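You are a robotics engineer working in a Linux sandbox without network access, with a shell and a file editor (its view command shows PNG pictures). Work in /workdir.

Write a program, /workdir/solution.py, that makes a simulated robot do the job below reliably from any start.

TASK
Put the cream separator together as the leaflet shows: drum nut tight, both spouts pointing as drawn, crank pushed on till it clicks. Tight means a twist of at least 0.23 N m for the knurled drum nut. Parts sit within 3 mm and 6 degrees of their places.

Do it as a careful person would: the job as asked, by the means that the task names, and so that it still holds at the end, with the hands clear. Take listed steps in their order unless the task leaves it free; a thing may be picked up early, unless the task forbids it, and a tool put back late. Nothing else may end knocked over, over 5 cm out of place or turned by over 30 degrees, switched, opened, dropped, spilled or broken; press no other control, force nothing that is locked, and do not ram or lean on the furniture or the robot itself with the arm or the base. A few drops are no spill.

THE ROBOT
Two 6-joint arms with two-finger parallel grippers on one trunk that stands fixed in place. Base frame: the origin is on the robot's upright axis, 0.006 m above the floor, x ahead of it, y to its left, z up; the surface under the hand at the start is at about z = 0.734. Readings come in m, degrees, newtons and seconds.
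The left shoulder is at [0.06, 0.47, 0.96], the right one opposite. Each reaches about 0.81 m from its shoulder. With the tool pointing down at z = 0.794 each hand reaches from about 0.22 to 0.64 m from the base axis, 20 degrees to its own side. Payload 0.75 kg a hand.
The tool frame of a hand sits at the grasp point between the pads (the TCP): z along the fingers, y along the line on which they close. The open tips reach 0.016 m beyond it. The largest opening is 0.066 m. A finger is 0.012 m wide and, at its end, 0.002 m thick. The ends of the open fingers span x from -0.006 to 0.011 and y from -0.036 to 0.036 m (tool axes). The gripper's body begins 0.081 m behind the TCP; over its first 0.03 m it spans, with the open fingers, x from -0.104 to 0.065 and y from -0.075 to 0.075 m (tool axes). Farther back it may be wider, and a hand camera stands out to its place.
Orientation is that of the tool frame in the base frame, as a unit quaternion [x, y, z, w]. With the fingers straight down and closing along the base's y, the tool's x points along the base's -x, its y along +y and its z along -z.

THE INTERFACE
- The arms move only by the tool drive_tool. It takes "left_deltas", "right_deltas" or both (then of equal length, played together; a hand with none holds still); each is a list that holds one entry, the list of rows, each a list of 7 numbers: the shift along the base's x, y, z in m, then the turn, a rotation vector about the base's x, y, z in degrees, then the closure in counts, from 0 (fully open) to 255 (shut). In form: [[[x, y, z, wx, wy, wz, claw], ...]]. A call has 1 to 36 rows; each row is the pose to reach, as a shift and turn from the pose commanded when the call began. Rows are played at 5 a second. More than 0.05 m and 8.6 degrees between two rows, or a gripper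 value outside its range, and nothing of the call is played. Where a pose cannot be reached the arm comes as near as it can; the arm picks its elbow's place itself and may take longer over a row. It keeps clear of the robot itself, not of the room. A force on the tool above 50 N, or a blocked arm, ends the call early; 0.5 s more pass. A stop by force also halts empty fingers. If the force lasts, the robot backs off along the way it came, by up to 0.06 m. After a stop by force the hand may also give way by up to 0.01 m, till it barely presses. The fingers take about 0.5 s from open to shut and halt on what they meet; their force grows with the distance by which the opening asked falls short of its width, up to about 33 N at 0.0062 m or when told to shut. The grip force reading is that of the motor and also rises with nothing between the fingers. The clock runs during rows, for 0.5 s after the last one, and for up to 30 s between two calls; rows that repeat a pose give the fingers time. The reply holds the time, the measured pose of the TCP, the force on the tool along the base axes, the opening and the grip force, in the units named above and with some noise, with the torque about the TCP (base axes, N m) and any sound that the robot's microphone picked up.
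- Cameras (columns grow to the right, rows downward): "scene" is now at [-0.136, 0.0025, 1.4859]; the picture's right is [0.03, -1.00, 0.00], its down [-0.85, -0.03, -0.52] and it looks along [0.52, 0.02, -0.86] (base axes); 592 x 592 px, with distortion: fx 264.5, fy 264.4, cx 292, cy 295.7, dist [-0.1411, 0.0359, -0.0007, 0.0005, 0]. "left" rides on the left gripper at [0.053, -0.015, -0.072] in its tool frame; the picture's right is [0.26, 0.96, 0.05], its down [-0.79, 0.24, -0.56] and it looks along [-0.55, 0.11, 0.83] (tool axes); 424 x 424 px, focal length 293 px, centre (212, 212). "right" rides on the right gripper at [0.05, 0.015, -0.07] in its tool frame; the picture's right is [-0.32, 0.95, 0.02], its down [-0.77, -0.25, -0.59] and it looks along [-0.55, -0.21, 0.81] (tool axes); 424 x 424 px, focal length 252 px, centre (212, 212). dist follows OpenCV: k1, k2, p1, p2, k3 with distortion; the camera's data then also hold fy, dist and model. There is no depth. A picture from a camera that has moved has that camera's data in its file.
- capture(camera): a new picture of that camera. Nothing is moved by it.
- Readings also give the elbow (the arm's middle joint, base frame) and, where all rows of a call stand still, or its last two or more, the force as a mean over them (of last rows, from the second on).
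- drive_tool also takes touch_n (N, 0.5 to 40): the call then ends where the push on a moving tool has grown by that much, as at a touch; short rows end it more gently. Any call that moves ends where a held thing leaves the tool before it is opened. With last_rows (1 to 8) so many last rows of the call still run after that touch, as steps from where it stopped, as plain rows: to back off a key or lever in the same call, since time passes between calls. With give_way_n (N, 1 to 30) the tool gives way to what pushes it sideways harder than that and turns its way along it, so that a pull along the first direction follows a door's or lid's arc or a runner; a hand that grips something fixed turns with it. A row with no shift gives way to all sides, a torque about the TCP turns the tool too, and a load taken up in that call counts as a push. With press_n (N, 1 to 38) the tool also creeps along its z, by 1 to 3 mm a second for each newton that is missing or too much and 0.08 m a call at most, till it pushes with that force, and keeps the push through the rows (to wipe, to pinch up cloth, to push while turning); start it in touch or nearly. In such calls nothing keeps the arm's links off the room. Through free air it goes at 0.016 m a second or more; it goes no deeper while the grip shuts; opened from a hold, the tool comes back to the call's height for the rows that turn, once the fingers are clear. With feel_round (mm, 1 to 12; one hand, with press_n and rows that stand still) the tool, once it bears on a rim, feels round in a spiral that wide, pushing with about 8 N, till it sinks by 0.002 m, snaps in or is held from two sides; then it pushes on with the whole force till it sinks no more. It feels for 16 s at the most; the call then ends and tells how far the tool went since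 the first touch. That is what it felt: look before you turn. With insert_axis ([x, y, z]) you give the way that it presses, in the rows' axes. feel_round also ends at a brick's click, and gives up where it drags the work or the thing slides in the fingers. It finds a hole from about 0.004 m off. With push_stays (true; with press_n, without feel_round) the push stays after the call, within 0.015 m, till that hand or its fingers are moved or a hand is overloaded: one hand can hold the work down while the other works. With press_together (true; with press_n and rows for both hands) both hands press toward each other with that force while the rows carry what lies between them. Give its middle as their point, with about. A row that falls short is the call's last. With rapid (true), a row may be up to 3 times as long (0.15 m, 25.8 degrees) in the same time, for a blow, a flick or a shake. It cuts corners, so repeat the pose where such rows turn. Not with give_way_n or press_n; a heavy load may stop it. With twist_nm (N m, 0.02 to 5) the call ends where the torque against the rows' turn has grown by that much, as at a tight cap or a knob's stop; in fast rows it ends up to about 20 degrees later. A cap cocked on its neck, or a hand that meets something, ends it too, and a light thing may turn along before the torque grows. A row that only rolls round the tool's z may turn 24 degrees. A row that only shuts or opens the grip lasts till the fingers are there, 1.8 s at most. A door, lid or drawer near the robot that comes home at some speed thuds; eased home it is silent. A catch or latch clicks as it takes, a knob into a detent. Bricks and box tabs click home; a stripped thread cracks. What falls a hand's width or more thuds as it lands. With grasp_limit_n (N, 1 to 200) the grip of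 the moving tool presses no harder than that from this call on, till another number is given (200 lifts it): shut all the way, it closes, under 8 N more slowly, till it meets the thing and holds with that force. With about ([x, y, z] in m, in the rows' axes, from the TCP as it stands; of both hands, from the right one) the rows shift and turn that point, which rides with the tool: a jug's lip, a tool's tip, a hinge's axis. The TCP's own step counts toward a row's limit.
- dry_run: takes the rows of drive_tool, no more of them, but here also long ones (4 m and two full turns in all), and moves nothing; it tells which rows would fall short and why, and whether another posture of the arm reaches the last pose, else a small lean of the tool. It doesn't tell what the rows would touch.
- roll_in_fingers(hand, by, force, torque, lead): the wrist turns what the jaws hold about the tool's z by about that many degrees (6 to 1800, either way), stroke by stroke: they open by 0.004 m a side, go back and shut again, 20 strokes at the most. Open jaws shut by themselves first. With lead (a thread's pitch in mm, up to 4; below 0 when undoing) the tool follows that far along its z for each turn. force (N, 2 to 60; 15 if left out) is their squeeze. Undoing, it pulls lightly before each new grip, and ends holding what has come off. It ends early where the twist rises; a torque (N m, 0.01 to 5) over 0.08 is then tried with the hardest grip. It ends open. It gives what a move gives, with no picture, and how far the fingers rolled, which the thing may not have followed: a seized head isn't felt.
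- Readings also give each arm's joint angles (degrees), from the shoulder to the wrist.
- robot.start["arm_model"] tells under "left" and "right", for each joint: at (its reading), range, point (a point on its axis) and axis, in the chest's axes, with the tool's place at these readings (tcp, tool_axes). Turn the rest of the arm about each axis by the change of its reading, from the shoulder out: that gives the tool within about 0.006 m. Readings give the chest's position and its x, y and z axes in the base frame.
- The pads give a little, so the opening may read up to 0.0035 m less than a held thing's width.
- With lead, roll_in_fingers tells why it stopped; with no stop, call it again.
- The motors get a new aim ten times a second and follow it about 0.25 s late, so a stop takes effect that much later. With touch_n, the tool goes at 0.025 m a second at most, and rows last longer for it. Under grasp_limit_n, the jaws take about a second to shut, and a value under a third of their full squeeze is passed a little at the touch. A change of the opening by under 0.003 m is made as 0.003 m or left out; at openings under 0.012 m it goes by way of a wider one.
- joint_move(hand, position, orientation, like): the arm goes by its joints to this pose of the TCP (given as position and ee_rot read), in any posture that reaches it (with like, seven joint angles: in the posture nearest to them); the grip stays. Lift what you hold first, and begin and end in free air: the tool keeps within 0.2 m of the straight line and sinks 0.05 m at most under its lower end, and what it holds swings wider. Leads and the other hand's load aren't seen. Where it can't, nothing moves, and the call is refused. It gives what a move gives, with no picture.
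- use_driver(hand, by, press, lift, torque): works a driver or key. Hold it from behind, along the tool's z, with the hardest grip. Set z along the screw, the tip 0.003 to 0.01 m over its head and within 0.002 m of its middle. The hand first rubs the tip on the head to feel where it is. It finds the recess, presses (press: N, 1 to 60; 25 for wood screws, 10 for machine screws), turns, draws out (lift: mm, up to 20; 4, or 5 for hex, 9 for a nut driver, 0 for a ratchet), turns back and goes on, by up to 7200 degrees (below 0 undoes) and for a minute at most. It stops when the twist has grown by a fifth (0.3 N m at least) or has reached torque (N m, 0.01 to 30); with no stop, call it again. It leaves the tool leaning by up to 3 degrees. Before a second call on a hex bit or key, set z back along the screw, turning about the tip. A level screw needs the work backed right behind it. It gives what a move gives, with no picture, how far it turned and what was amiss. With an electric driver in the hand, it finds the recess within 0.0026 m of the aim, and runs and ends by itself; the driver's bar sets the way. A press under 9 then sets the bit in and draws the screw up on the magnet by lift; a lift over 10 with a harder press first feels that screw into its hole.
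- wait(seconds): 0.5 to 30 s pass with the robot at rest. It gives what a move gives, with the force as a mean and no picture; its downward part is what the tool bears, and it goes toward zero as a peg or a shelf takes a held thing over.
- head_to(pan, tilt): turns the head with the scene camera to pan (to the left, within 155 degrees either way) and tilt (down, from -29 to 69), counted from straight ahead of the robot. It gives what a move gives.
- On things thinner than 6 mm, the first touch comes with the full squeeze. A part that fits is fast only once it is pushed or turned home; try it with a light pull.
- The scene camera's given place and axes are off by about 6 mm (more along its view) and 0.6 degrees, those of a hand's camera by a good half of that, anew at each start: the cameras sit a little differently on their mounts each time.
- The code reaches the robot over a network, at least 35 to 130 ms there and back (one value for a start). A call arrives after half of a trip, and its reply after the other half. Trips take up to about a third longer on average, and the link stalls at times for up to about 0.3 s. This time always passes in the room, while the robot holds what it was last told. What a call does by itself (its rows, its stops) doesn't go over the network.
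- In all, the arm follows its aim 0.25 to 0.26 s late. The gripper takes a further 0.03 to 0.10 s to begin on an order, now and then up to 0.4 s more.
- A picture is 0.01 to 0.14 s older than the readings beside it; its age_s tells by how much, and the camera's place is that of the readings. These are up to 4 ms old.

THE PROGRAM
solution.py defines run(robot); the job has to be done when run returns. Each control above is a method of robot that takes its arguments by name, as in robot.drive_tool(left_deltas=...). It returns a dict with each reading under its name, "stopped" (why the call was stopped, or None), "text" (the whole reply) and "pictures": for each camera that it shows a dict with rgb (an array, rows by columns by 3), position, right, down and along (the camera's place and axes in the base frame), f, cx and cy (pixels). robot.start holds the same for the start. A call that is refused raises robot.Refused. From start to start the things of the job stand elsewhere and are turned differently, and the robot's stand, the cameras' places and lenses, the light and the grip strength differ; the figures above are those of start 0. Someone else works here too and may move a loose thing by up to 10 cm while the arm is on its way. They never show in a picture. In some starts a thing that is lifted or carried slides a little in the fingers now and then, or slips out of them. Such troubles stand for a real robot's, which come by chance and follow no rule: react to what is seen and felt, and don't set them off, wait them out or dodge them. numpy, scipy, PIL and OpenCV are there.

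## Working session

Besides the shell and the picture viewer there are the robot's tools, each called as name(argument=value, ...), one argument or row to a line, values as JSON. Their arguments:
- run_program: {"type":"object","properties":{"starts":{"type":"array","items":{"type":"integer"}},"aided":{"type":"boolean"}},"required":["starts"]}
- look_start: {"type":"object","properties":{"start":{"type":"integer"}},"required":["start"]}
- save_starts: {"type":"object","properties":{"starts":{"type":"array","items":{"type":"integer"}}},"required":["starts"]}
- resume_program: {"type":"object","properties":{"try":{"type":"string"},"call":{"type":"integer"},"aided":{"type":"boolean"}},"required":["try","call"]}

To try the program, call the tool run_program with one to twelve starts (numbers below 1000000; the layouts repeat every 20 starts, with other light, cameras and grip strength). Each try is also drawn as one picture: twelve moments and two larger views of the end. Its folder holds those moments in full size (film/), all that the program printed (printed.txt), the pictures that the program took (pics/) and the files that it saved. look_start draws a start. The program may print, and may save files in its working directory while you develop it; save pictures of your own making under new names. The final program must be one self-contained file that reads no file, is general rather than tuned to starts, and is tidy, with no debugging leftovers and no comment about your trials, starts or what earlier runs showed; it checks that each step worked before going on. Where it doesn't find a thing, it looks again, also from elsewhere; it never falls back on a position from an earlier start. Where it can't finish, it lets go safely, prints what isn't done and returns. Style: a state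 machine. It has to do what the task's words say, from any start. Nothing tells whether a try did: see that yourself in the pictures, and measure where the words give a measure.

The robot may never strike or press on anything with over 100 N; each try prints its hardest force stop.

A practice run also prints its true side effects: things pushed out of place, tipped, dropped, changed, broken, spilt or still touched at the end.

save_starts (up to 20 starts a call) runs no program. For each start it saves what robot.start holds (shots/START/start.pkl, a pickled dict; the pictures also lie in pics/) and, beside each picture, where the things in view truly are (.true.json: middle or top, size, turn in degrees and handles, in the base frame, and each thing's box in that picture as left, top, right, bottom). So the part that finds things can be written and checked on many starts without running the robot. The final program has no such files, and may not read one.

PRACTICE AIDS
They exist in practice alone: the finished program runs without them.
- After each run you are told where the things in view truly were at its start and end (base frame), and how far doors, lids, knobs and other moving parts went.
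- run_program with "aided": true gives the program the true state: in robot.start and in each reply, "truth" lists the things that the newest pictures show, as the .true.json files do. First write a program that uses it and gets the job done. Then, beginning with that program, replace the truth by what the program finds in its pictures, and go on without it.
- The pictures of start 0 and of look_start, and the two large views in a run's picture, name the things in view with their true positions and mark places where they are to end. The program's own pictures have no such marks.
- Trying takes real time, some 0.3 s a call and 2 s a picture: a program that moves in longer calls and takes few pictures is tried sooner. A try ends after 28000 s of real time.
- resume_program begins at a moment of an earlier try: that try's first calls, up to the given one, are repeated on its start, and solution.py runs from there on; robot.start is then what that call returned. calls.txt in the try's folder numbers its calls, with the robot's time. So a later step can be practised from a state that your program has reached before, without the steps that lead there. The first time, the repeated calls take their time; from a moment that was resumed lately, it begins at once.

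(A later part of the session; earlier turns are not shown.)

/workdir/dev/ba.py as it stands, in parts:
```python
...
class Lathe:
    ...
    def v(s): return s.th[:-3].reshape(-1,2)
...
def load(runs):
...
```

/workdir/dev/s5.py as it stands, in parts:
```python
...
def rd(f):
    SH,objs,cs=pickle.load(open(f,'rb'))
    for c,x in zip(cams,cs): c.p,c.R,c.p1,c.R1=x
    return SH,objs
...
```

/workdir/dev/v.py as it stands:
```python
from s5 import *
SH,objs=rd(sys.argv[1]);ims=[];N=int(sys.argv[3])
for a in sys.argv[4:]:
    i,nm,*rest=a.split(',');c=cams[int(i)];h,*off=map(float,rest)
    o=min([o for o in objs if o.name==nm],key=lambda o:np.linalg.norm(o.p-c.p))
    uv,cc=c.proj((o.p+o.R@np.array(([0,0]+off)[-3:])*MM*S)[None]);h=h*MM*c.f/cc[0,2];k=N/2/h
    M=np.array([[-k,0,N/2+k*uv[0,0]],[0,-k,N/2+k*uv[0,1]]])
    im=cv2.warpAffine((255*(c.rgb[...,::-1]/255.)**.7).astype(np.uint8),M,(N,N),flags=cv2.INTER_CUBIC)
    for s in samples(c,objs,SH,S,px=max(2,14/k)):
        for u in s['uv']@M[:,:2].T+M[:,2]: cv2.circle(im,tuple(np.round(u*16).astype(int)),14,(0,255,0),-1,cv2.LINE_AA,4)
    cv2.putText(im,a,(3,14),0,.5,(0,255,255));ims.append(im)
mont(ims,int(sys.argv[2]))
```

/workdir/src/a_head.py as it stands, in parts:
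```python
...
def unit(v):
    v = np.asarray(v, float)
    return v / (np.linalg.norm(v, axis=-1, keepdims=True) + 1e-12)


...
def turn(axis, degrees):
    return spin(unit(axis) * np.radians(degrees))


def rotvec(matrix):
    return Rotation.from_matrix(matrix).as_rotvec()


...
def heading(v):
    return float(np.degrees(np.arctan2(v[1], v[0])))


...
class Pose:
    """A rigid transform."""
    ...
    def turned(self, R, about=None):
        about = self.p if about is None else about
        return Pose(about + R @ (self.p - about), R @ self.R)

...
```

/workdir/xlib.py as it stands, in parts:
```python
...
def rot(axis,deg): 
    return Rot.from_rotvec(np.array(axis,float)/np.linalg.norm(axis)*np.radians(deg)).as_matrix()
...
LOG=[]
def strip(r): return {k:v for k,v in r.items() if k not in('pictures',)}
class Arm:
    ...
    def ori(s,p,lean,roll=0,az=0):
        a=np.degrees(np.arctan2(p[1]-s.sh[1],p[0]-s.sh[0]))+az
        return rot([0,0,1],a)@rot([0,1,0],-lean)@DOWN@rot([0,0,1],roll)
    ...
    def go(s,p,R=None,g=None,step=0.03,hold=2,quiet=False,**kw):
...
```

View /workdir/tmp/a.png

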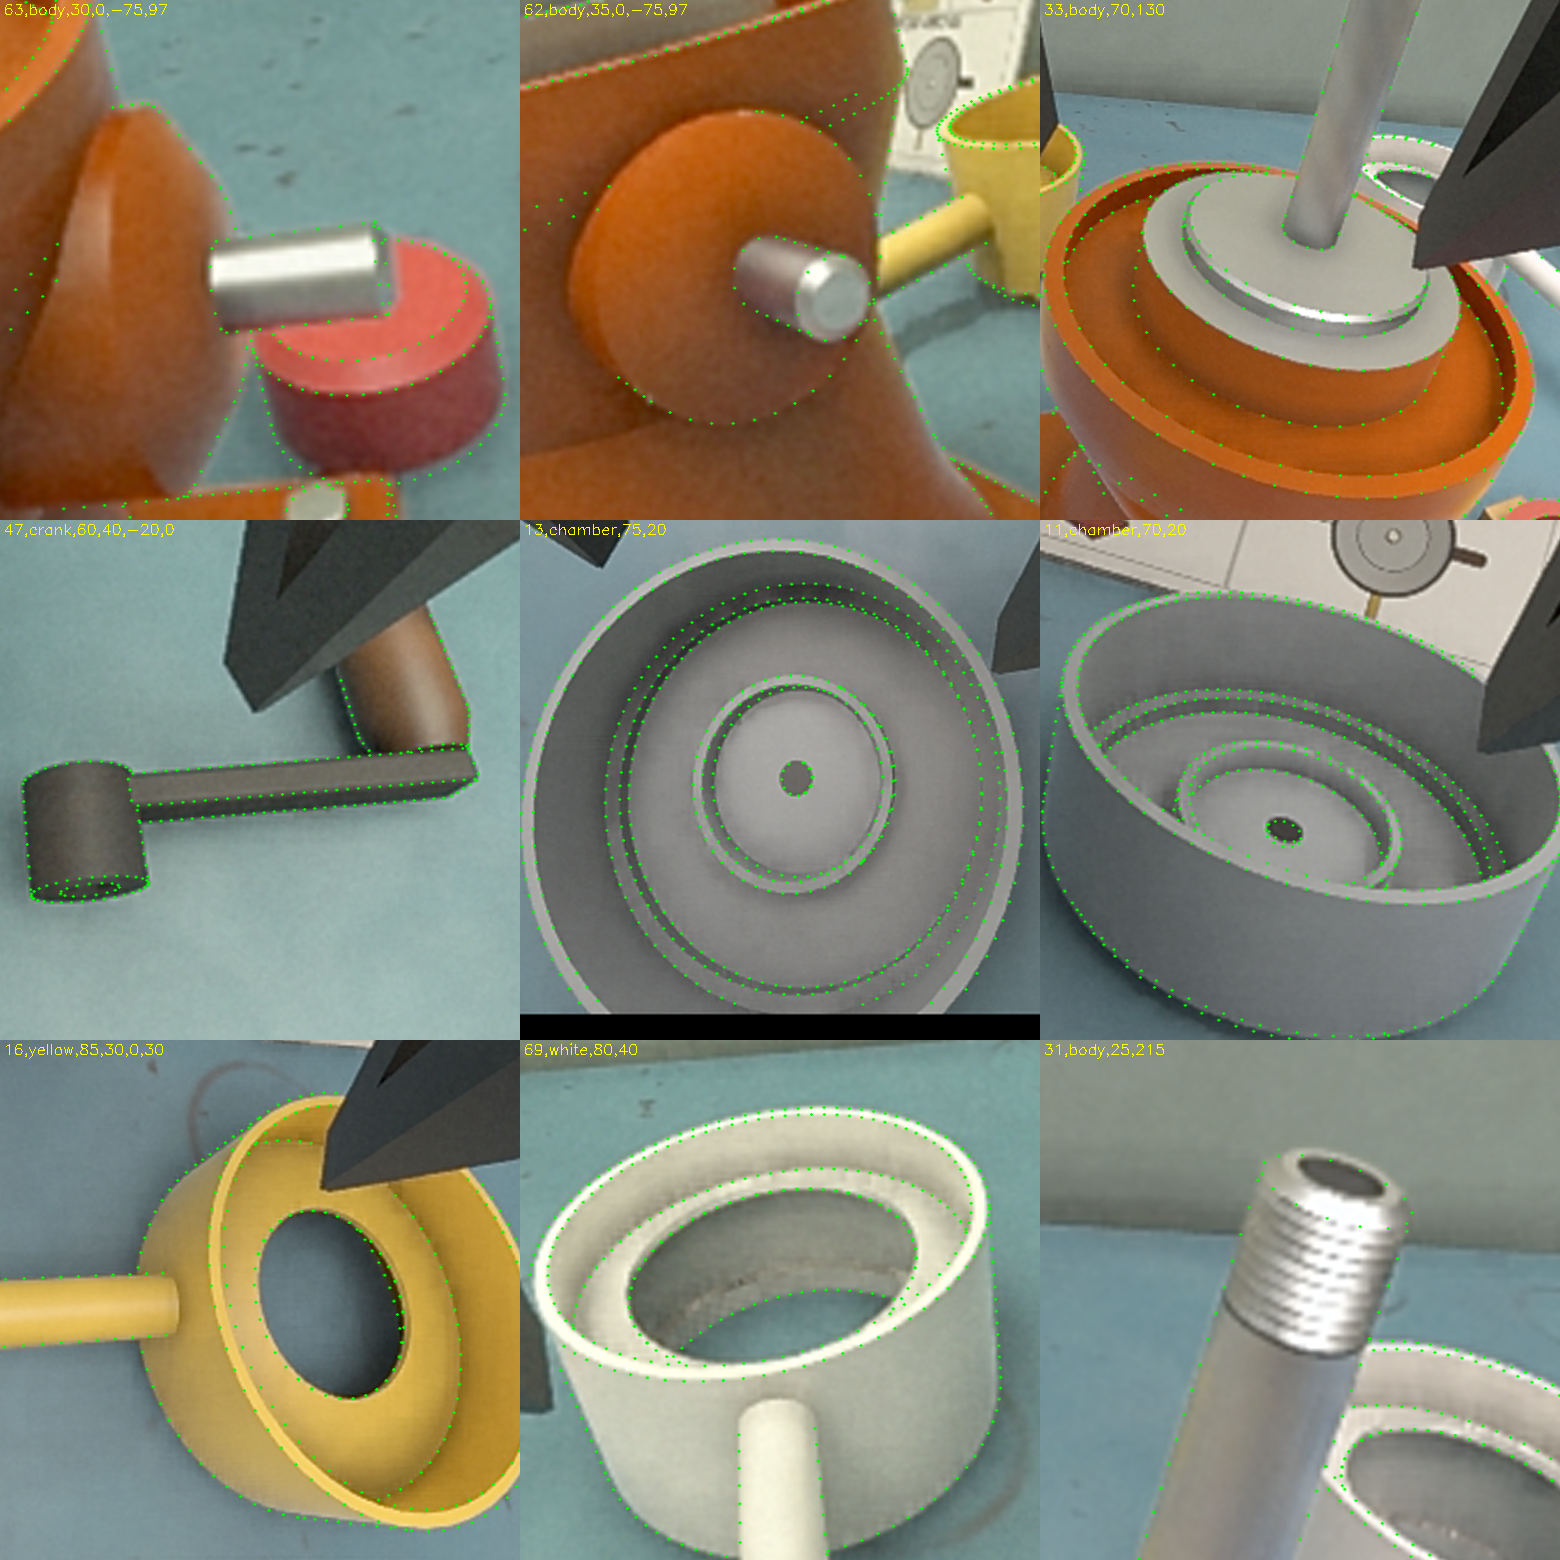

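```bash
cd /workdir/dev
cat > e1.py <<'E'
from s5 import *
SH,objs=rd('state3.pkl')
st=pickle.load(open('/workdir/shots/0/start.pkl','rb'))
def fk(side,q):
    m=st['arm_model'][side];T=Pose();ax=[];pt=[]
    for j in range(7):
        if j==2: continue
        a=T.R@m['axis'][j];p=T(m['point'][j]);ax.append(unit(a));pt.append(p+[0,0,.9599]);T=T.turned(turn(a,q[j]-m['at'][j]),p)
    T=T@Pose(m['tcp'],np.array(m['tool_axes']).T);T.p+=[0,0,.9599];return T,np.array(ax),np.array(pt)
np.set_printoptions(linewidth=200,suppress=True,precision=1)
data={}
for side in('left','right'):
  data[side]=[]
  for i,c in enumerate(cams):
    if c.e['side']!=side: continue
    r=c.e['r'];tp=np.array(r[side+'_position']);Rr=Rotation.from_quat(r[side+'_ee_rot']).as_matrix();dR=c.R@c.R0.T
    q=r[side+'_joint angles'];T,ax,pt=fk(side,q);A=turn(Z,heading(pt[4]-pt[1]))
    ew=np.degrees(rotvec(dR));ep=(c.p+dR@(tp-c.p0)-tp)*1e3
    data[side].append((i,tp,Rr,np.delete(q,2),ax,pt,ew,ep,A,np.r_[r[side+'_force'],r[side+'_ft_torque']]))
    if __name__=='__main__' and side=='left': print(i,'rot',ew,'armplane',ew@A,'pos',ep,'| fk-read',(T.p-tp)*1e3,np.degrees(rotvec(T.R@Rr.T)),np.round(np.delete(q,2)).astype(int))
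pickle.dump(data,open('err0.pkl','wb'))
E
python3 e1.py
```

```text
0 rot [0.  1.3 3.9] armplane [-0.8  1.   3.9] pos [-4.1 -0.7  1.7] | fk-read [ 0.5 -0.3  0.2] [ 0. -0. -0.] [39 24 97  0 74 -2]
1 rot [-0.3  1.6  4.2] armplane [-1.2  1.   4.2] pos [-3.7 -0.5  0.7] | fk-read [-0.2  0.5 -0.3] [0.1 0.  0.1] [ 38  16 115   1  51  -2]
2 rot [-1.1  2.2  4. ] armplane [-2.2  1.   4. ] pos [-1.9  1.  -1.1] | fk-read [ 0.1 -0.3  0. ] [ 0. -0.  0.] [ 38   2 140   8  14 -11]
3 rot [-2.   1.1  3.9] armplane [-1.9 -1.3  3.9] pos [ 1.5  2.6 -1.6] | fk-read [ 0.   0.1 -0.5] [ 0.  0. -0.] [ 65   1 152 -92  33 138]
4 rot [-0.2  1.3  4. ] armplane [-1.   0.9  4. ] pos [-2.8  3.1  0.7] | fk-read [-0.3  0.2 -0.6] [-0.   0.1  0. ] [ 39  13 113   1  55 -61]
5 rot [-2.3  1.   3. ] armplane [-2.1  1.4  3. ] pos [-1.3 -1.4 -0.5] | fk-read [ 0.  -0.4 -0.2] [-0.1  0.  -0.1] [-8 38 76  2 51 -3]
6 rot [-2.8  0.5  3.5] armplane [-2.7  0.9  3.5] pos [-1.9  0.9 -1.8] | fk-read [-0.4 -0.1 -0.8] [0.  0.  0.1] [ -9  34 100   9  13 -10]
7 rot [-1.7  1.   4.3] armplane [-1.6  1.2  4.3] pos [-3.   2.3 -1.1] | fk-read [-0.   0.4  0.3] [-0.1 -0.1  0.2] [ -7  42  71   1  53 -80]
8 rot [-1.6 -0.   3.9] armplane [-1.6  0.1  3.9] pos [-0.2  5.  -0.8] | fk-read [-0.2  0.4 -0.5] [0.1 0.  0.2] [  -6   42   75   -1   52 -158]
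9 rot [-2.   1.   2.5] armplane [-1.8  1.3  2.5] pos [-2.5 -0.2 -0.3] | fk-read [-0.7  0.  -0.7] [-0.1  0.2  0.1] [ -9  36  79   2  53 -23]
10 rot [-2.   1.2  4.7] armplane [-2.2  0.8  4.7] pos [-5.7 -1.6  2.4] | fk-read [-0.3 -0.2 -0.6] [ 0.  0. -0.] [12 35 72  1 59 -2]
11 rot [-2.6  1.3  4.3] armplane [-2.8  0.8  4.3] pos [-5.5  0.9 -0.2] | fk-read [ 0.2  0.3 -0. ] [ 0.  -0.1  0.1] [ 12  24 106   6  18  -7]
12 rot [-1.   1.   3.7] armplane [-1.2  0.8  3.7] pos [-4.3  3.9  2.8] | fk-read [ 0.  -0.4 -0.4] [ 0.   0.  -0.1] [ 11  40  63   1  64 -82]
13 rot [-2.2 -0.2  4.1] armplane [-2.1 -0.7  4.1] pos [-0.2  6.5  1.2] | fk-read [0.2 0.4 0.2] [ 0. -0. -0.] [  14   35   81   -2   43 -158]
14 rot [-1.8  1.2  4. ] armplane [-2.   0.9  4. ] pos [-6.6  0.6  2.5] | fk-read [-0.   0.2  0.4] [-0.1 -0.   0.1] [ 11  34  73   2  61 -23]
15 rot [-1.9  1.7  3.1] armplane [-2.5  0.6  3.1] pos [-3.6 -0.3 -1.8] | fk-read [-0.2 -0.   0.2] [-0.  -0.1 -0.1] [27 48 44  1 67 -1]
16 rot [-2.2  1.4  3. ] armplane [-2.6  0.1  3. ] pos [-0.6 -1.8  0.2] | fk-read [-0.1 -0.1  0. ] [ 0.1 -0.1  0. ] [30 48 51 -2 59 83]
17 rot [-2.8  0.9  3. ] armplane [-2.9 -0.6  3. ] pos [1.5 3.8 1.4] | fk-read [ 0.   0.6 -0.7] [0.  0.  0.1] [ 30  51  43  -2  60 162]
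18 rot [-1.8  1.4  2.9] armplane [-2.2  0.4  2.9] pos [-3.2 -1.7 -2.1] | fk-read [-0.2 -0.3 -0.7] [-0.   0.1 -0. ] [28 51 45  1 66 20]
19 rot [-0.1  1.4  3.6] armplane [-1.1  0.9  3.6] pos [-4.3  0.6  1.2] | fk-read [ 0.1  0.3 -0. ] [ 0.1  0.1 -0. ] [48 33 75  1 82 -1]
20 rot [-0.6  2.   3.9] armplane [-1.9  0.9  3.9] pos [-3.1  1.1  0.1] | fk-read [-0.   0.  -0.1] [0. 0. 0.] [ 47  19 105   1  48  -3]
21 rot [-1.3  2.7  3.7] armplane [-2.8  0.9  3.7] pos [-1.4  1.5 -0.7] | fk-read [-0.1  0.2 -0. ] [-0.1  0.   0. ] [ 46   8 135  28   5 -29]
22 rot [-1.   2.1  3.8] armplane [-2.3  0.6  3.8] pos [-1.1 -1.9  0.6] | fk-read [-0.3  0.3 -0.2] [-0. -0.  0.] [ 49  13 108   0  49  60]
23 rot [-1.2  2.3  2.8] armplane [-2.4  0.9  2.8] pos [-3.4  1.1 -0.5] | fk-read [-0.2  0.1  0.6] [ 0. -0.  0.] [42 30 50  1 84 -1]
24 rot [-1.6  2.6  3. ] armplane [-3.   0.9  3. ] pos [-2.4  1.1 -1.4] | fk-read [ 0.2  0.1 -0.3] [-0. -0. -0.] [42 18 82  2 52 -2]
25 rot [-2.1  3.1  2.7] armplane [-3.6  1.   2.7] pos [-0.1  2.3 -2. ] | fk-read [-0.2 -0.3  0.4] [ 0.  -0.1 -0.1] [ 41   7 113  11  12 -12]
26 rot [-1.1  2.   2.8] armplane [-2.2  0.8  2.8] pos [-2.3  4.2 -1. ] | fk-read [-0.1  0.1 -0. ] [0.  0.  0.1] [ 40  29  54   2  79 -63]
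27 rot [-1.3  1.7  2.8] armplane [-2.1  0.4  2.8] pos [ 1.1  5.3 -0.7] | fk-read [-0.2  0.3 -0.2] [-0.   0.1 -0. ] [  41   36   40    1   86 -121]
28 rot [-2.   1.9  3. ] armplane [-2.8  0.   3. ] pos [3.6 4.1 0.1] | fk-read [ 0.3  0.5 -0.3] [ 0. -0.  0.] [  43   22   70   -1   62 -164]
29 rot [-1.1  2.1  2.6] armplane [-2.2  0.9  2.6] pos [-3.6  1.8 -0.7] | fk-read [ 0.1  0.5 -0.5] [ 0.1  0.1 -0. ] [ 40  26  47   2  92 -22]
30 rot [-1.4  2.5  2.6] armplane [-2.7  0.9  2.6] pos [-2.8  1.3 -0.7] | fk-read [0.5 0.3 0. ] [ 0.1 -0.   0.1] [42 37 43  1 77 -2]
31 rot [-2.   3.   2.6] armplane [-3.5  0.9  2.6] pos [-1.   1.8 -1.8] | fk-read [ 0.1 -0.  -0.3] [ 0. -0. -0.] [41 20 84  4 34 -4]
32 rot [-1.4  2.4  3.1] armplane [-2.6  0.9  3.1] pos [-2.9  1.1 -0.6] | fk-read [-0.1 -0.6 -0. ] [-0.  -0.1  0.1] [42 35 61  1 65 -1]
33 rot [-1.7  2.7  3.2] armplane [-3.1  0.9  3.2] pos [-1.6  1.8 -1.3] | fk-read [-0.   0.1  0.4] [ 0.  -0.   0.1] [41 24 88  3 35 -4]
79 rot [-0.7  1.9  2.9] armplane [-1.9  0.6  2.9] pos [-2.7 -1.6  0.5] | fk-read [-0.8  0.   0.1] [-0.   0.1 -0. ] [ 50   9  68   0 104  50]
81 rot [-0.8  1.2  3.5] armplane [-1.1  0.9  3.5] pos [-3.8 -3.8  1. ] | fk-read [ 0.   0.2 -0. ] [ 0.   0.1 -0.1] [ 15 -14 116   1  88  -1]
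82 rot [-0.1  1.3  3.4] armplane [-0.9  0.9  3.4] pos [-4.7  1.1  1.4] | fk-read [-0.   0.3 -0.3] [0.1 0.  0. ] [ 42   1 101   1  89 -30]
83 rot [-0.4  1.9  3. ] armplane [-1.7  0.9  3. ] pos [-4.3  1.2  0.6] | fk-read [ 0.1 -0.2  0. ] [-0.   0.  -0.1] [51 14 73  1 93  0]
84 rot [-0.7  1.2  2.8] armplane [-1.1  0.7  2.8] pos [-3.1  3.1 -0. ] | fk-read [ 0.3  0.  -0.3] [0.1 0.  0.1] [ 26  29  49   1 103 -70]
85 rot [-1.3  0.5  3.4] armplane [-1.4  0.3  3.4] pos [-0.   3.4  0.3] | fk-read [-0.  -0.5  0.3] [-0.  -0.1 -0. ] [   9   13   86    0   74 -140]
86 rot [-1.6  1.2  3.4] armplane [-1.7  1.   3.4] pos [-2.3 -1.9  1.1] | fk-read [ 0.1  0.4 -0.3] [ 0.   0.1 -0. ] [ 9 17 79  1 84 -1]
87 rot [-1.8  1.6  3.9] armplane [-2.2  1.   3.9] pos [-2.6 -4.2  2.3] | fk-read [ 0.  -0.1 -0.5] [0.1 0.1 0. ] [16 29 72 -7 56 19]
```

```bash
cd /workdir/dev; cat > e2.py <<'E'
import pickle,numpy as np
np.set_printoptions(linewidth=200,suppress=True,precision=2)
data=pickle.load(open('err0.pkl','rb'))
def sk(v): return np.array([[0,-v[2],v[1]],[v[2],0,-v[0]],[-v[1],v[0],0]])
k=np.pi/180*1e3
for side in data:
  for model in('o','ob','og','ogb','ogf','ogs','ogl','ogbfsl'):
    Js=[];Ys=[]
    for i,tp,R,q,ax,pt,ew,ep,A,F in data[side]:
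        Jq=np.vstack([np.cross(ax,tp-pt).T*k,ax.T]);Z=np.zeros((3,3));I=np.eye(3)
        cols=[Jq[:,:5],np.block([[R,Z],[Z,R]])]
        ms=[(pt[1]+pt[2])/2,(pt[2]+pt[4])/2,(pt[4]+tp)/2];first=[1,2,4]
        G=np.array([sum(np.cross(m-pt[j],[0,0,-9.8])@ax[j] for m,f in zip(ms,first) if f>=j or(j==3 and f==4)) for j in range(6)])
        tau=np.cross(ax,tp-pt)@F[:3]+ax@F[3:]
        if 'g' in model: cols.append((Jq*G)[:,[1,2,4]])
        if 'b' in model: cols.append(np.block([[I,-sk(tp-pt[0])*k],[Z,I]])[:,:5])
        if 'f' in model: cols.append(Jq*tau)
        if 's' in model: cols.append(Jq*(q-[30,20,80,0,60,0])/100)
        if 'l' in model: cols.append(np.vstack([np.array([pt[2]-pt[1],pt[4]-pt[2]]).T/.3,np.zeros((3,2))]))
        Js.append(np.hstack(cols));Ys.append(np.r_[ep,ew])
    J=np.vstack(Js);Y=np.concatenate(Ys);w0=np.tile([2,2,2,8,8,8.],len(Ys));w=w0.copy()
    for it in range(10):
        x=np.linalg.solve((J*w[:,None]).T@(J*w[:,None])+np.eye(J.shape[1])*.05,(J*w[:,None]).T@(Y*w));r=Y-J@x;w=w0/np.sqrt(1+(r*w0/1.5)**2)
    print(side,model,'med',np.median(abs(r.reshape(-1,6)),0),'max',abs(r.reshape(-1,6)).max(0),'\n    q',x[:5],'eye',x[5:11],'rest',x[11:])
E
python3 e2.py
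```

```text
left o med [0.35 0.31 0.21 0.07 0.09 0.05] max [3.65 3.86 3.89 0.69 0.75 1.26] 
    q [-0.63  0.1  -0.23  1.52  0.58] eye [ 2.09 -2.6  -0.1   0.18  0.42 -2.55] rest []
left ob med [0.22 0.19 0.19 0.05 0.06 0.04] max [4.09 3.3  4.15 0.67 0.81 1.26] 
    q [-0.48 -0.07 -0.14  1.5   0.54] eye [ 1.97 -2.96 -0.12  0.1   0.41 -2.69] rest [1.03 1.1  0.15 0.01 0.17]
left og med [0.32 0.29 0.26 0.06 0.1  0.05] max [3.66 3.8  3.86 0.69 0.75 1.26] 
    q [-0.63  0.17 -0.25  1.52  0.58] eye [ 2.11 -2.61 -0.22  0.19  0.41 -2.55] rest [-0.01  0.   -0.06]
left ogb med [0.22 0.2  0.2  0.04 0.05 0.04] max [4.11 3.28 4.17 0.68 0.79 1.26] 
    q [-0.47  0.04 -0.23  1.49  0.54] eye [ 1.97 -2.95 -0.35  0.11  0.41 -2.7 ] rest [-0.01  0.02 -0.1   0.96  1.17  0.12 -0.    0.17]
left ogf med [0.33 0.34 0.27 0.07 0.08 0.06] max [3.72 4.23 3.99 0.69 0.77 1.29] 
    q [-0.64  0.16 -0.23  1.53  0.58] eye [ 2.11 -2.59 -0.24  0.18  0.42 -2.55] rest [-0.   -0.   -0.03  0.05 -0.02  0.01  0.13 -0.01 -0.16]
left ogs med [0.3  0.25 0.24 0.07 0.1  0.07] max [3.56 3.59 3.83 0.69 0.75 1.29] 
    q [-0.63  0.24 -0.2   1.52  0.57] eye [ 2.14 -2.72 -0.29  0.19  0.41 -2.53] rest [-0.01 -0.01 -0.08 -0.12  0.03 -0.07 -0.03 -0.06 -0.05]
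left ogl med [0.3  0.28 0.24 0.06 0.09 0.06] max [3.69 3.82 3.81 0.7  0.74 1.26] 
    q [-0.62  0.33 -0.26  1.52  0.59] eye [ 2.13 -2.58 -0.21  0.19  0.41 -2.56] rest [-0.01 -0.02 -0.02  0.07 -0.53]
left ogbfsl med [0.28 0.18 0.17 0.03 0.05 0.06] max [4.15 3.31 4.07 0.7  0.81 1.27] 
    q [-0.47  0.26 -0.27  1.49  0.56] eye [ 2.04 -2.95 -0.41  0.11  0.41 -2.71] rest [-0.03  0.01 -0.06  1.71  0.77  0.18  0.01  0.17  0.02 -0.01 -0.    0.12 -0.   -0.17  0.13  0.33  0.07 -0.13  0.05 -0.03 -0.4  -0.86]
right o med [0.64 1.16 0.62 0.1  0.09 0.07] max [5.59 4.53 8.08 1.32 1.19 0.62] 
    q [-0.05 -0.93  1.47  1.23 -2.25] eye [ 2.6  -0.1  -2.28  0.23  0.05 -0.51] rest []
right ob med [0.23 0.22 0.27 0.04 0.06 0.05] max [3.34 4.45 9.38 1.36 1.1  0.57] 
    q [-0.42  0.06  0.24  1.16 -1.92] eye [ 2.22 -0.29 -2.29  0.21  0.1  -0.83] rest [-6.15 -0.95  0.44  0.14 -0.1 ]
right og med [0.44 1.14 0.39 0.08 0.11 0.06] max [5.37 4.39 9.07 1.44 1.31 0.61] 
    q [-0.06 -1.44  1.47  1.22 -2.19] eye [ 2.48 -0.11 -1.79  0.22  0.08 -0.51] rest [0.05 0.02 0.01]
right ogb med [0.23 0.23 0.27 0.04 0.05 0.05] max [3.35 4.43 9.38 1.36 1.1  0.57] 
    q [-0.42  0.04  0.2   1.16 -1.92] eye [ 2.21 -0.28 -2.32  0.21  0.1  -0.83] rest [ 0.    0.02 -0.06 -6.12 -0.88  0.4   0.15 -0.1 ]
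right ogf med [0.47 1.04 0.4  0.07 0.1  0.05] max [5.58 4.4  9.06 1.43 1.25 0.63] 
    q [-0.07 -1.34  1.47  1.2  -2.22] eye [ 2.49  0.07 -2.    0.22  0.07 -0.51] rest [ 0.04  0.02  0.01 -0.   -0.01  0.01 -0.4  -0.02  0.84]
right ogs med [0.29 0.76 0.36 0.09 0.1  0.11] max [5.9  3.48 9.97 1.51 1.34 0.77] 
    q [-0.21 -0.88  1.4   1.26 -2.08] eye [ 2.4  -0.17 -1.1   0.25  0.08 -0.59] rest [-0.04  0.05 -0.11  0.97  1.01 -0.18 -0.29 -0.28 -0.02]
right ogl med [0.56 1.4  0.35 0.07 0.1  0.06] max [ 3.66  4.08 10.37  1.39  1.23  0.62] 
    q [-0.08 -0.93  1.27  1.22 -2.06] eye [ 2.35  0.08 -2.34  0.24  0.08 -0.53] rest [ 0.03 -0.07  0.02 -1.41 -1.85]
right ogbfsl med [0.16 0.2  0.28 0.04 0.05 0.07] max [3.6  4.53 9.27 1.29 1.03 0.55] 
    q [-0.42 -0.02  0.03  1.16 -1.9 ] eye [ 2.18 -0.33 -2.2   0.22  0.09 -0.81] rest [ 0.01  0.05 -0.07 -5.47 -0.57  0.36  0.15 -0.1  -0.01  0.   -0.   -0.12  0.01  0.51  0.2   0.2   0.26 -0.03  0.05 -0.01 -0.22 -0.43]
```

```bash
cd /workdir
cat >> xlib.py <<'E'
class Kin:
    def __init__(s,robot,side):
        m=robot.start['arm_model'][side];k=[0,1,3,4,5,6];c=np.array(robot.start['chest position'])
        s.at=np.array(m['at'])[k];s.pt=np.array(m['point'])[k]+c;s.ax=np.array(m['axis'])[k];s.p=np.array(m['tcp'])+c;s.R=Rot.from_matrix(np.array(m['tool_axes']).T).as_matrix()
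    def fk(s,q):
        R=np.eye(3);t=np.zeros(3);A=[];P=[]
        for j in range(6):
            a=R@s.ax[j];p=R@s.pt[j]+t;A.append(a);P.append(p);M=rot(a,q[j]-s.at[j]);R=M@R;t=p+M@(t-p)
        p=R@s.p+t;A=np.array(A);return p,R@s.R,np.vstack([np.cross(A,p-np.array(P)).T,A.T])
    def ik(s,p,R,q):
        q=np.array(q,float)
        for i in range(20):
            p1,R1,J=s.fk(q);q+=np.degrees(np.linalg.solve(J,np.r_[p-p1,Rot.from_matrix(R@R1.T).as_rotvec()]))
        return q
def playq(A,K,qs,tag,**kw):
    rows=[]
    for q in qs:
        p,R,_=K.fk(q);rows.append([*map(float,p-A.p),*map(float,Rot.from_matrix(R@A.R.T).as_rotvec(degrees=True)),A.g])
    A.last=A.r.drive_tool(**{A.side+'_deltas':[rows]},**kw);A.p,A.R=p,R
    LOG.append(dict(kind='q',tag=tag,side=A.side,q=np.array(qs[-1]),p=p,R=R,r=strip(A.last)));return A.last
E
cat > x_fric.py <<'E'
def main(robot):
    L=Arm(robot,'left'); R=Arm(robot,'right');K=Kin(robot,'left')
    p=[0.25,-0.56,1.15]; R.go(p,R.ori(p,0))
    p=[0.49,0.07,1.04]; L.go(p,L.ori(p,25))
    q0=K.ik(L.p,L.R,np.delete(L.last['left_joint angles'],2))
    for a in list(np.arange(0,3.01,.25))+list(np.arange(2.75,-3.01,-.25))+list(np.arange(-2.75,.01,.25)):
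        playq(L,K,[q0+a*np.array([1,1,-1,1,1,1.])]*2,'stair')
    for i in range(4): playq(L,K,[q0]*15,'creep')
    for amp,n,rep in((2,12,1),(2,24,1),(2,16,2),(1.2,16,2),(1.2,30,1)):
        for sg in(1,-1):
            playq(L,K,[q0+sg*2*np.array([1,1,-1,1,1,1.])]*3,'off')
            qs=[q0+(-1)**(k+1)*sg*amp*(1-k/n)*np.array([1,1,-1,1,1,1.]) for k in range(n) for _ in range(rep)]+[q0]*2
            playq(L,K,qs,f'dither{amp},{n},{rep}')
    # touch the table
    p=np.array([0.56,0.22,0.80]); L.go([0.5,0.22,1.0],L.ori(p,25));L.go(p)
    for tn in(3,8):
        r=L.go(p-[0,0,0.07],step=0.005,hold=0,touch_n=tn);print(r['text'].split('right_position')[0]);print([k for k in r])
        for i in range(2):
            r=robot.drive_tool(left_deltas=[[[0,0,0,0,0,0,0]]*3]);print(r['left_position'],r['left_force'],r.get('left_mean force'))
        r=robot.drive_tool(left_deltas=[[[0,0,0.01*k,0,0,0,0] for k in(1,2,3,4,5,5,5)]]);print('up 50',r['left_position'],r['left_force'])
        r=robot.joint_move(hand='left',position=list(map(float,p)),orientation=list(map(float,Rot.from_matrix(L.R).as_quat())));print('jm',r['time_s'],r['left_position'],r['left_force'],r['stopped'])
        L.p=p
    L.go([0.5,0.22,0.9]);
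    for g in(0,60,120,180,220,240,250,255,240,120,0):
        r=L.go(L.p,g=g,quiet=True);print(g,r['left_opening'],r['left_grasp_force'],r['time_s'])
E
cat xlib.py x_fric.py > solution.py
```

```text
(no output)
```

run_program(
  starts=[0],
  aided=true,
)

```text
start 0: the program crashed; ended at 69 s after 57 calls; force stops 0; side effects: none; picture: runs/006_start0/film.png
truly, at the start (base frame, m): rubber sealing ring middle [0.438, -0.088, 0.748], turned -91.0 degrees; disc carrier middle [0.36, 0.128, 0.77], turned 91.0 degrees; cone disc middle [0.387, 0.512, 0.77], turned -84.0 degrees; cone disc middle [0.37, 0.42, 0.77], turned 137.0 degrees; cone disc middle [0.352, 0.329, 0.77], turned 3.0 degrees; cone disc middle [0.335, 0.237, 0.77], turned 117.0 degrees; cone disc middle [0.479, 0.495, 0.77], turned -18.0 degrees; cone disc middle [0.461, 0.403, 0.77], turned 150.0 degrees; cone disc middle [0.444, 0.311, 0.77], turned 107.0 degrees; cone disc middle [0.427, 0.22, 0.77], turned -35.0 degrees; brass top disc middle [0.638, 0.542, 0.75], turned 89.0 degrees; drum cover middle [0.323, -0.02, 0.776], turned 165.0 degrees; white milk spout middle [0.612, -0.186, 0.772], turned -84.0 degrees; yellow cream spout middle [0.689, 0.12, 0.764], turned -102.0 degrees; float chamber middle [0.656, 0.329, 0.757], turned 38.0 degrees; red float middle [0.605, -0.039, 0.748], turned -45.0 degrees
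truly, at the end (base frame, m): rubber sealing ring middle [0.438, -0.088, 0.748], turned -91.0 degrees; disc carrier middle [0.36, 0.128, 0.77], turned 91.0 degrees; cone disc middle [0.387, 0.512, 0.77], turned -84.0 degrees; cone disc middle [0.37, 0.42, 0.77], turned 137.0 degrees; cone disc middle [0.352, 0.329, 0.77], turned 3.0 degrees; cone disc middle [0.335, 0.237, 0.77], turned 117.0 degrees; cone disc middle [0.479, 0.495, 0.77], turned -18.0 degrees; cone disc middle [0.461, 0.403, 0.77], turned 150.0 degrees; cone disc middle [0.444, 0.311, 0.77], turned 107.0 degrees; cone disc middle [0.427, 0.22, 0.77], turned -35.0 degrees; brass top disc middle [0.638, 0.542, 0.75], turned 89.0 degrees; drum cover middle [0.323, -0.02, 0.776], turned 165.0 degrees; white milk spout middle [0.612, -0.186, 0.772], turned -84.0 degrees; yellow cream spout middle [0.689, 0.12, 0.764], turned -102.0 degrees; float chamber middle [0.656, 0.329, 0.757], turned 38.0 degrees; red float middle [0.605, -0.039, 0.748], turned -45.0 degrees
right cmd [ 0.25 -0.56  1.15] err [-2.8  0.1  4.1] [ 0.8 -0.4  0.1] None
left cmd [0.49 0.07 1.04] err [-3.5  2.8 -0.9] [ 0.1  1.  -0.3] None
Traceback (most recent call last):
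  File "solution.py", line 49, in run
    try: main(robot)
         ~~~~^^^^^^^
  File "solution.py", line 83, in main
    playq(L,K,qs,f'dither{amp},{n},{rep}')
    ~~~~~^^^^^^^^^^^^^^^^^^^^^^^^^^^^^^^^^
  File "solution.py", line 69, in playq
    A.last=A.r.drive_tool(**{A.side+'_deltas':[rows]},**kw);A.p,A.R=p,R
           ~~~~~~~~~~~~~~^^^^^^^^^^^^^^^^^^^^^^^^^^^^^^^^^^
Refused: row 1 steps farther than a row can; nothing moved
```

```bash
cd /workdir; cat > dev/fr.py <<'E'
import pickle,sys,numpy as np
np.set_printoptions(linewidth=200,suppress=True,precision=2)
L=[e for e in pickle.load(open(sys.argv[1]+'/log.pkl','rb')) if e['kind']=='q'];q0=L[0]['q']
for i,e in enumerate(L):
    r=e['r'];s=e['side']
    if e['tag']=='stair' and (i>30 or 6<i<12): continue
    print(e['tag'],r['time_s'],round(e['q'][0]-q0[0],2),'err',np.delete(r[s+'_joint angles'],2)-e['q'],(r[s+'_position']-e['p'])*1e3,r[s+'_force'])
E
python3 dev/fr.py runs/006_start0
```

```text
stair 7.7 0.0 err [-0.22 -0.52  0.85  0.69  0.53 -0.53] [-3.4  2.8 -0.9] [-13.2, 12.0, -4.2]
stair 8.7 0.25 err [-0.47 -0.57  1.1   1.04 -0.02 -0.78] [-1.63  3.51 -0.94] [-5.7, 4.4, 1.5]
stair 9.6 0.5 err [-0.42 -0.72  1.35  0.79 -0.27 -0.63] [-1.44  3.71 -0.98] [-10.8, 9.8, -2.1]
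stair 10.6 0.75 err [-0.47 -0.47  0.8   0.94  0.08 -0.68] [-0.43  3.69 -0.63] [-15.5, 14.6, -7.8]
stair 11.5 1.0 err [-0.32 -0.62  1.05  0.69 -0.17 -0.53] [-1.19  3.26  0.52] [-6.4, 6.0, 0.1]
stair 12.5 1.25 err [-0.47 -0.67  1.3   0.74 -0.42 -0.58] [-0.34  3.72 -0.13] [-5.0, 4.2, -0.6]
stair 13.5 1.5 err [-0.42 -0.92  1.55  0.79 -0.67 -0.53] [-0.67  3.46  0.72] [-6.6, 6.5, -1.2]
stair 19.3 3.0 err [-0.42 -0.72  1.15  0.69 -0.57 -0.33] [-0.23  2.49  0.63] [-4.6, 4.0, -0.1]
stair 20.2 2.75 err [-0.17 -0.47  0.9   0.94 -0.22 -0.08] [-2.82  0.54 -0.8 ] [-8.3, 7.8, -3.5]
stair 21.2 2.5 err [-0.22 -0.22  0.55  1.09  0.23 -0.23] [-2.49  1.17 -1.93] [-7.9, 7.4, -2.8]
stair 22.2 2.25 err [-0.17  0.03  0.8   1.14 -0.32 -0.18] [-2.14 -0.21 -5.37] [7.4, -7.7, 6.1]
stair 23.1 2.0 err [-0.22  0.28  1.15  1.09 -0.37 -0.23] [ -2.17  -0.   -10.1 ] [-0.7, 0.1, -0.8]
stair 24.1 1.75 err [-0.27  0.53  0.7   1.34  0.08 -0.38] [ -1.88  -0.01 -10.44] [-10.2, 10.1, -7.2]
stair 25.1 1.5 err [-0.22  0.78  0.45  1.09  0.33 -0.33] [ -2.27  -0.34 -11.38] [0.2, -2.0, 0.5]
stair 26.0 1.25 err [-0.17  1.03  0.4   1.24  0.28 -0.48] [ -1.44  -1.08 -13.33] [5.3, -5.4, 0.7]
stair 27.0 1.0 err [-0.42  1.28  0.25  1.39  0.33 -0.63] [ -0.49  -0.24 -15.38] [13.4, -13.1, 5.6]
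stair 27.9 0.75 err [-0.17  1.53  0.6   1.04  0.08 -0.48] [ -0.73  -0.81 -19.93] [16.7, -16.3, 5.6]
stair 28.9 0.5 err [-0.22  1.78  0.35  1.19  0.13 -0.53] [ -0.44  -1.09 -20.78] [17.7, -16.9, 6.9]
stair 29.8 0.25 err [-0.37  1.83  0.5   1.34  0.18 -0.68] [ -0.73  -0.99 -21.64] [13.6, -13.0, 3.3]
stair 30.8 0.0 err [-0.22  1.58  0.75  1.19 -0.17 -0.63] [ -1.   -1.6 -20.8] [17.9, -17.2, 5.5]
stair 31.8 -0.25 err [-0.27  1.73  0.7   1.14  0.08 -0.58] [ -0.35  -0.63 -21.96] [13.9, -12.2, 3.2]
stair 32.7 -0.5 err [-0.32  1.78  0.45  1.29  0.33 -0.63] [ -0.78  -0.86 -21.73] [11.0, -9.9, 2.0]
stair 33.7 -0.75 err [-0.17  1.73  0.4   1.04  0.18 -0.58] [ -0.89  -1.91 -20.59] [17.1, -16.2, 5.7]
stair 34.6 -1.0 err [-0.32  1.68  0.45  1.29  0.23 -0.73] [ -0.78  -0.68 -20.46] [17.4, -16.0, 5.9]
stair 35.7 -1.25 err [-0.37  1.63  0.5   1.54  0.28 -0.68] [ -0.74  -0.86 -20.54] [18.0, -15.5, 4.9]
stair 36.6 -1.5 err [-0.32  1.38  1.05  1.39 -0.37 -0.73] [ -0.89  -1.15 -20.01] [17.9, -16.0, 6.3]
creep 57.5 0.0 err [-0.42 -0.52  1.05  0.99 -0.27 -0.53] [-0.7  3.1 -0.9] [-16.0, 13.9, -7.4]
creep 61.0 0.0 err [-0.42 -0.52  1.05  0.99 -0.27 -0.53] [-0.7  3.1 -0.9] [-15.0, 14.5, -7.1]
creep 64.6 0.0 err [-0.42 -0.52  1.05  0.99 -0.27 -0.53] [-0.7  3.1 -0.9] [-14.2, 12.9, -7.4]
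creep 68.1 0.0 err [-0.42 -0.52  1.05  0.99 -0.27 -0.53] [-0.7  3.  -0.8] [-15.2, 13.2, -6.8]
off 69.3 2.0 err [-0.22 -0.52  0.95  0.49 -0.17 -0.33] [-1.77  2.3  -0.5 ] [-14.9, 15.3, -7.3]
```

```bash
cd /workdir; cat > dev/fr.py <<'E'
import pickle,sys,numpy as np,types
sys.path.insert(0,'/workdir')
from xlib import *
np.set_printoptions(linewidth=200,suppress=True,precision=2)
LL=pickle.load(open(sys.argv[1]+'/log.pkl','rb'));K=Kin(types.SimpleNamespace(start=LL[0]['r']),'left')
L=[e for e in LL if e['kind']=='q'];q0=L[0]['q']
for i,e in enumerate(L):
    r=e['r'];s=e['side'];q=np.delete(r[s+'_joint angles'],2);J=K.fk(q)[2]
    F=np.r_[r.get(s+'_mean force',r[s+'_force']),r[s+'_ft_torque']]
    if i<18 or 34<i<50: print(round(e['q'][0]-q0[0],2),'q',q-q0,'tau',-J.T@F,(e['p']-L[0]['p'])*1e3)
E
python3 dev/fr.py runs/006_start0
```

```text
0.0 q [-0.22 -0.52  0.85  0.69  0.53 -0.53] tau [-0.25 -1.72 -4.88  0.02 -4.05  0.  ] [0. 0. 0.]
0.25 q [-0.22 -0.32  0.85  1.29  0.23 -0.53] tau [-0.43  1.02 -0.93 -0.05 -1.6   0.05] [-2.17 -2.61 -1.26]
0.5 q [ 0.08 -0.22  0.85  1.29  0.23 -0.13] tau [-0.18 -0.31 -3.21  0.06 -3.03  0.04] [-4.36 -5.21 -2.52]
0.75 q [0.28 0.28 0.05 1.69 0.83 0.07] tau [-0.1  -2.6  -5.8   0.16 -4.17  0.06] [-6.57 -7.79 -3.77]
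1.0 q [0.68 0.38 0.05 1.69 0.83 0.47] tau [-0.13  0.51 -1.49 -0.04 -1.8   0.02] [ -8.81 -10.36  -5.02]
1.25 q [0.78 0.58 0.05 1.99 0.83 0.67] tau [-0.33  0.2  -1.14  0.01 -1.16  0.08] [-11.06 -12.92  -6.27]
1.5 q [1.08 0.58 0.05 2.29 0.83 0.97] tau [-0.04  0.1  -1.73  0.11 -1.66  0.06] [-13.33 -15.46  -7.52]
1.75 q [ 1.48  0.98 -0.25  2.29  1.23  1.47] tau [-0.44 -2.12 -4.99 -0.02 -3.66  0.03] [-15.62 -17.99  -8.76]
2.0 q [ 1.68  1.48 -0.75  2.69  1.53  1.77] tau [-0.49 -2.6  -5.84  0.03 -4.23  0.02] [-17.93 -20.5  -10.  ]
2.25 q [ 1.78  1.68 -1.05  3.19  1.83  1.77] tau [-0.15 -1.57 -4.16  0.1  -3.12 -0.01] [-20.26 -22.99 -11.23]
2.5 q [ 2.08  2.28 -1.85  3.29  2.63  2.07] tau [ 0.1   0.83  0.05  0.11 -0.49  0.06] [-22.61 -25.47 -12.47]
2.75 q [ 2.38  2.28 -1.85  3.29  2.43  2.27] tau [0.22 2.54 2.39 0.1  0.93 0.06] [-24.98 -27.94 -13.7 ]
3.0 q [ 2.58  2.28 -1.85  3.69  2.43  2.67] tau [-0.34  0.51 -0.8  -0.01 -0.96  0.02] [-27.37 -30.39 -14.93]
2.75 q [ 2.58  2.28 -1.85  3.69  2.53  2.67] tau [-0.36 -0.93 -2.67 -0.1  -1.99 -0.04] [-24.98 -27.94 -13.7 ]
2.5 q [ 2.28  2.28 -1.95  3.59  2.73  2.27] tau [-0.34 -0.9  -2.67 -0.14 -2.18 -0.05] [-22.61 -25.47 -12.47]
2.25 q [ 2.08  2.28 -1.45  3.39  1.93  2.07] tau [ 0.01  2.51  3.54 -0.21  2.04 -0.07] [-20.26 -22.99 -11.23]
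2.0 q [ 1.78  2.28 -0.85  3.09  1.63  1.77] tau [-0.24 -0.38 -0.33 -0.18 -0.11 -0.05] [-17.93 -20.5  -10.  ]
1.75 q [ 1.48  2.28 -1.05  3.09  1.83  1.37] tau [-0.04 -2.97 -4.57  0.1  -2.82 -0.03] [-15.62 -17.99  -8.76]
-2.75 q [-3.12 -0.92  2.95 -1.41 -2.57 -3.43] tau [-0.49  0.18  3.72 -0.26  3.28 -0.06] [22.49 29.57 14.02]
-3.0 q [-3.32 -1.02  2.95 -1.91 -2.57 -3.63] tau [ 0.07  0.33  4.01  0.06  3.42 -0.02] [24.41 32.33 15.31]
-2.75 q [-3.12 -1.02  2.95 -1.91 -2.57 -3.43] tau [-0.16 -1.16  1.92 -0.05  2.41  0.  ] [22.49 29.57 14.02]
-2.5 q [-2.92 -1.02  2.85 -1.81 -2.17 -3.13] tau [-0.07 -3.03 -1.69  0.05  0.04  0.05] [20.55 26.82 12.74]
-2.25 q [-2.72 -1.02  2.95 -1.31 -2.27 -2.93] tau [-0.21  1.6   5.11  0.1   3.81  0.08] [18.59 24.09 11.45]
-2.0 q [-2.42 -1.02  2.95 -1.21 -2.27 -2.53] tau [-0.   -2.38 -1.67  0.14 -0.28  0.1 ] [16.61 21.36 10.17]
-1.75 q [-2.12 -1.02  2.35 -0.81 -1.77 -2.23] tau [-0.01 -0.62 -0.12  0.09  0.24  0.04] [14.61 18.65  8.89]
-1.5 q [-1.82 -1.02  2.15 -0.71 -1.57 -1.93] tau [ 0.06 -2.91 -4.26  0.1  -2.46  0.03] [12.59 15.95  7.61]
-1.25 q [-1.62 -1.02  2.15 -0.61 -1.47 -1.63] tau [ 0.35 -0.88 -1.16  0.2  -0.65  0.06] [10.54 13.26  6.34]
-1.0 q [-1.52 -1.02  1.75 -0.01 -1.07 -1.73] tau [-0.15 -0.53 -1.01  0.05 -0.64  0.03] [ 8.48 10.58  5.06]
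-0.75 q [-1.22 -1.02  1.45 -0.01 -0.67 -1.33] tau [ 0.75 -2.52 -5.42  0.28 -3.77  0.  ] [6.39 7.91 3.79]
-0.5 q [-0.82 -1.02  1.45  0.09 -0.67 -0.93] tau [ 0.13 -2.05 -4.86  0.15 -3.49  0.03] [4.28 5.26 2.53]
-0.25 q [-0.72 -0.82  1.25  0.59 -0.47 -0.83] tau [ 0.42 -0.22 -2.33  0.26 -2.02  0.05] [2.15 2.63 1.26]
0.0 q [-0.42 -0.52  1.05  0.99 -0.27 -0.53] tau [ 0.4  -2.21 -5.29  0.33 -3.79  0.07] [0. 0. 0.]
0.0 q [-0.42 -0.52  1.05  0.99 -0.27 -0.53] tau [ 0.19 -2.5  -5.57  0.25 -3.94  0.06] [0. 0. 0.]
```

```bash
cd /workdir; cat > x_fric.py <<'E'
def jm(A,p,R):
    A.last=A.r.joint_move(hand=A.side,position=list(map(float,p)),orientation=list(map(float,Rot.from_matrix(R).as_quat())));A.p=np.array(p,float);A.R=R;return A.last
def main(robot):
    L=Arm(robot,'left'); R=Arm(robot,'right');K=Kin(robot,'left')
    p=[0.25,-0.56,1.15]; R.go(p,R.ori(p,0))
    p=[0.49,0.07,1.04]; jm(L,p,L.ori(p,25))
    q0=K.ik(L.p,L.R,np.delete(L.last['left_joint angles'],2));E=np.eye(6)
    playq(L,K,[q0]*2,'zero')
    for j,st in((0,.05),(2,.1),(4,.15)):
        for a in list(range(1,11))+list(range(9,-1,-1)): playq(L,K,[q0+a*st*E[j]]*2,f'j{j}')
    v=np.array([1,1,-1,1,1,1.])
    for i in range(4):
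        playq(L,K,[q0+1.5*v,q0+3*v,q0+3*v],'out');playq(L,K,[q0+a*v for a in(2,1,.5,.2,0,0)],'back')
    for amp,n,rep in((1,12,1),(1,30,1),(1,16,2),(1.5,16,2)):
        for sg in(1,-1):
            playq(L,K,[q0+sg*1.5*v]*3,'off')
            qs=[q0+(-1)**(k+1)*sg*amp*(1-k/n)*np.array([.2,1.3,-.6,.3,.3,.3]) for k in range(n) for _ in range(rep)]+[q0]*2
            playq(L,K,[q0]+qs,f'dither{amp},{n},{rep}')
    p=np.array([0.56,0.22,0.80]); L.go([0.5,0.22,1.0],L.ori(p,25));L.go(p)
    for tn in(3,8):
        r=L.go(p-[0,0,0.07],step=0.005,hold=0,touch_n=tn);print(r['text']);print([k for k in r if 'right' not in k],r['left_position'],r['left_force'])
        for i in range(2):
            r=robot.drive_tool(left_deltas=[[[0,0,0,0,0,0,0]]*3]);print(r['left_position'],r['left_force'],r.get('left_mean force'))
        r=robot.drive_tool(left_deltas=[[[0,0,0.01*k,0,0,0,0] for k in(1,2,3,4,5,5,5)]]);print('up 50',r['left_position'],r['left_force'])
        r=jm(L,p+[0,0,.04],L.R);print('jm',r['time_s'],r['left_position'],r['left_force'],r['stopped']);L.go(p)
    L.go([0.5,0.22,0.9]);
    for g in(0,60,120,180,220,240,250,255,240,120,0):
        r=L.go(L.p,g=g,quiet=True);print(g,r['left_opening'],r['left_grasp_force'],r['time_s'])
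E
cat xlib.py x_fric.py > solution.py; cat > dev/fr.py <<'E'
import pickle,sys,numpy as np,types
sys.path.insert(0,'/workdir')
from xlib import *
np.set_printoptions(linewidth=200,suppress=True,precision=2)
LL=pickle.load(open(sys.argv[1]+'/log.pkl','rb'));K=Kin(types.SimpleNamespace(start=LL[0]['r']),'left')
L=[e for e in LL if e['kind']=='q'];q0=L[0]['q']
f=lambda v,n=1:' '.join(f'{x:.{n}f}' for x in v)
for i,e in enumerate(L):
    r=e['r'];s=e['side'];q=np.delete(r[s+'_joint angles'],2)
    print(e['tag'],round((e['q']-q0).sum(),2),'q',f(q-np.round(q0,1)),'p',f((r[s+'_position']-L[0]['p'])*1e3),'F',f(r[s+'_force'],0))
E
```

```text
(no output)
```

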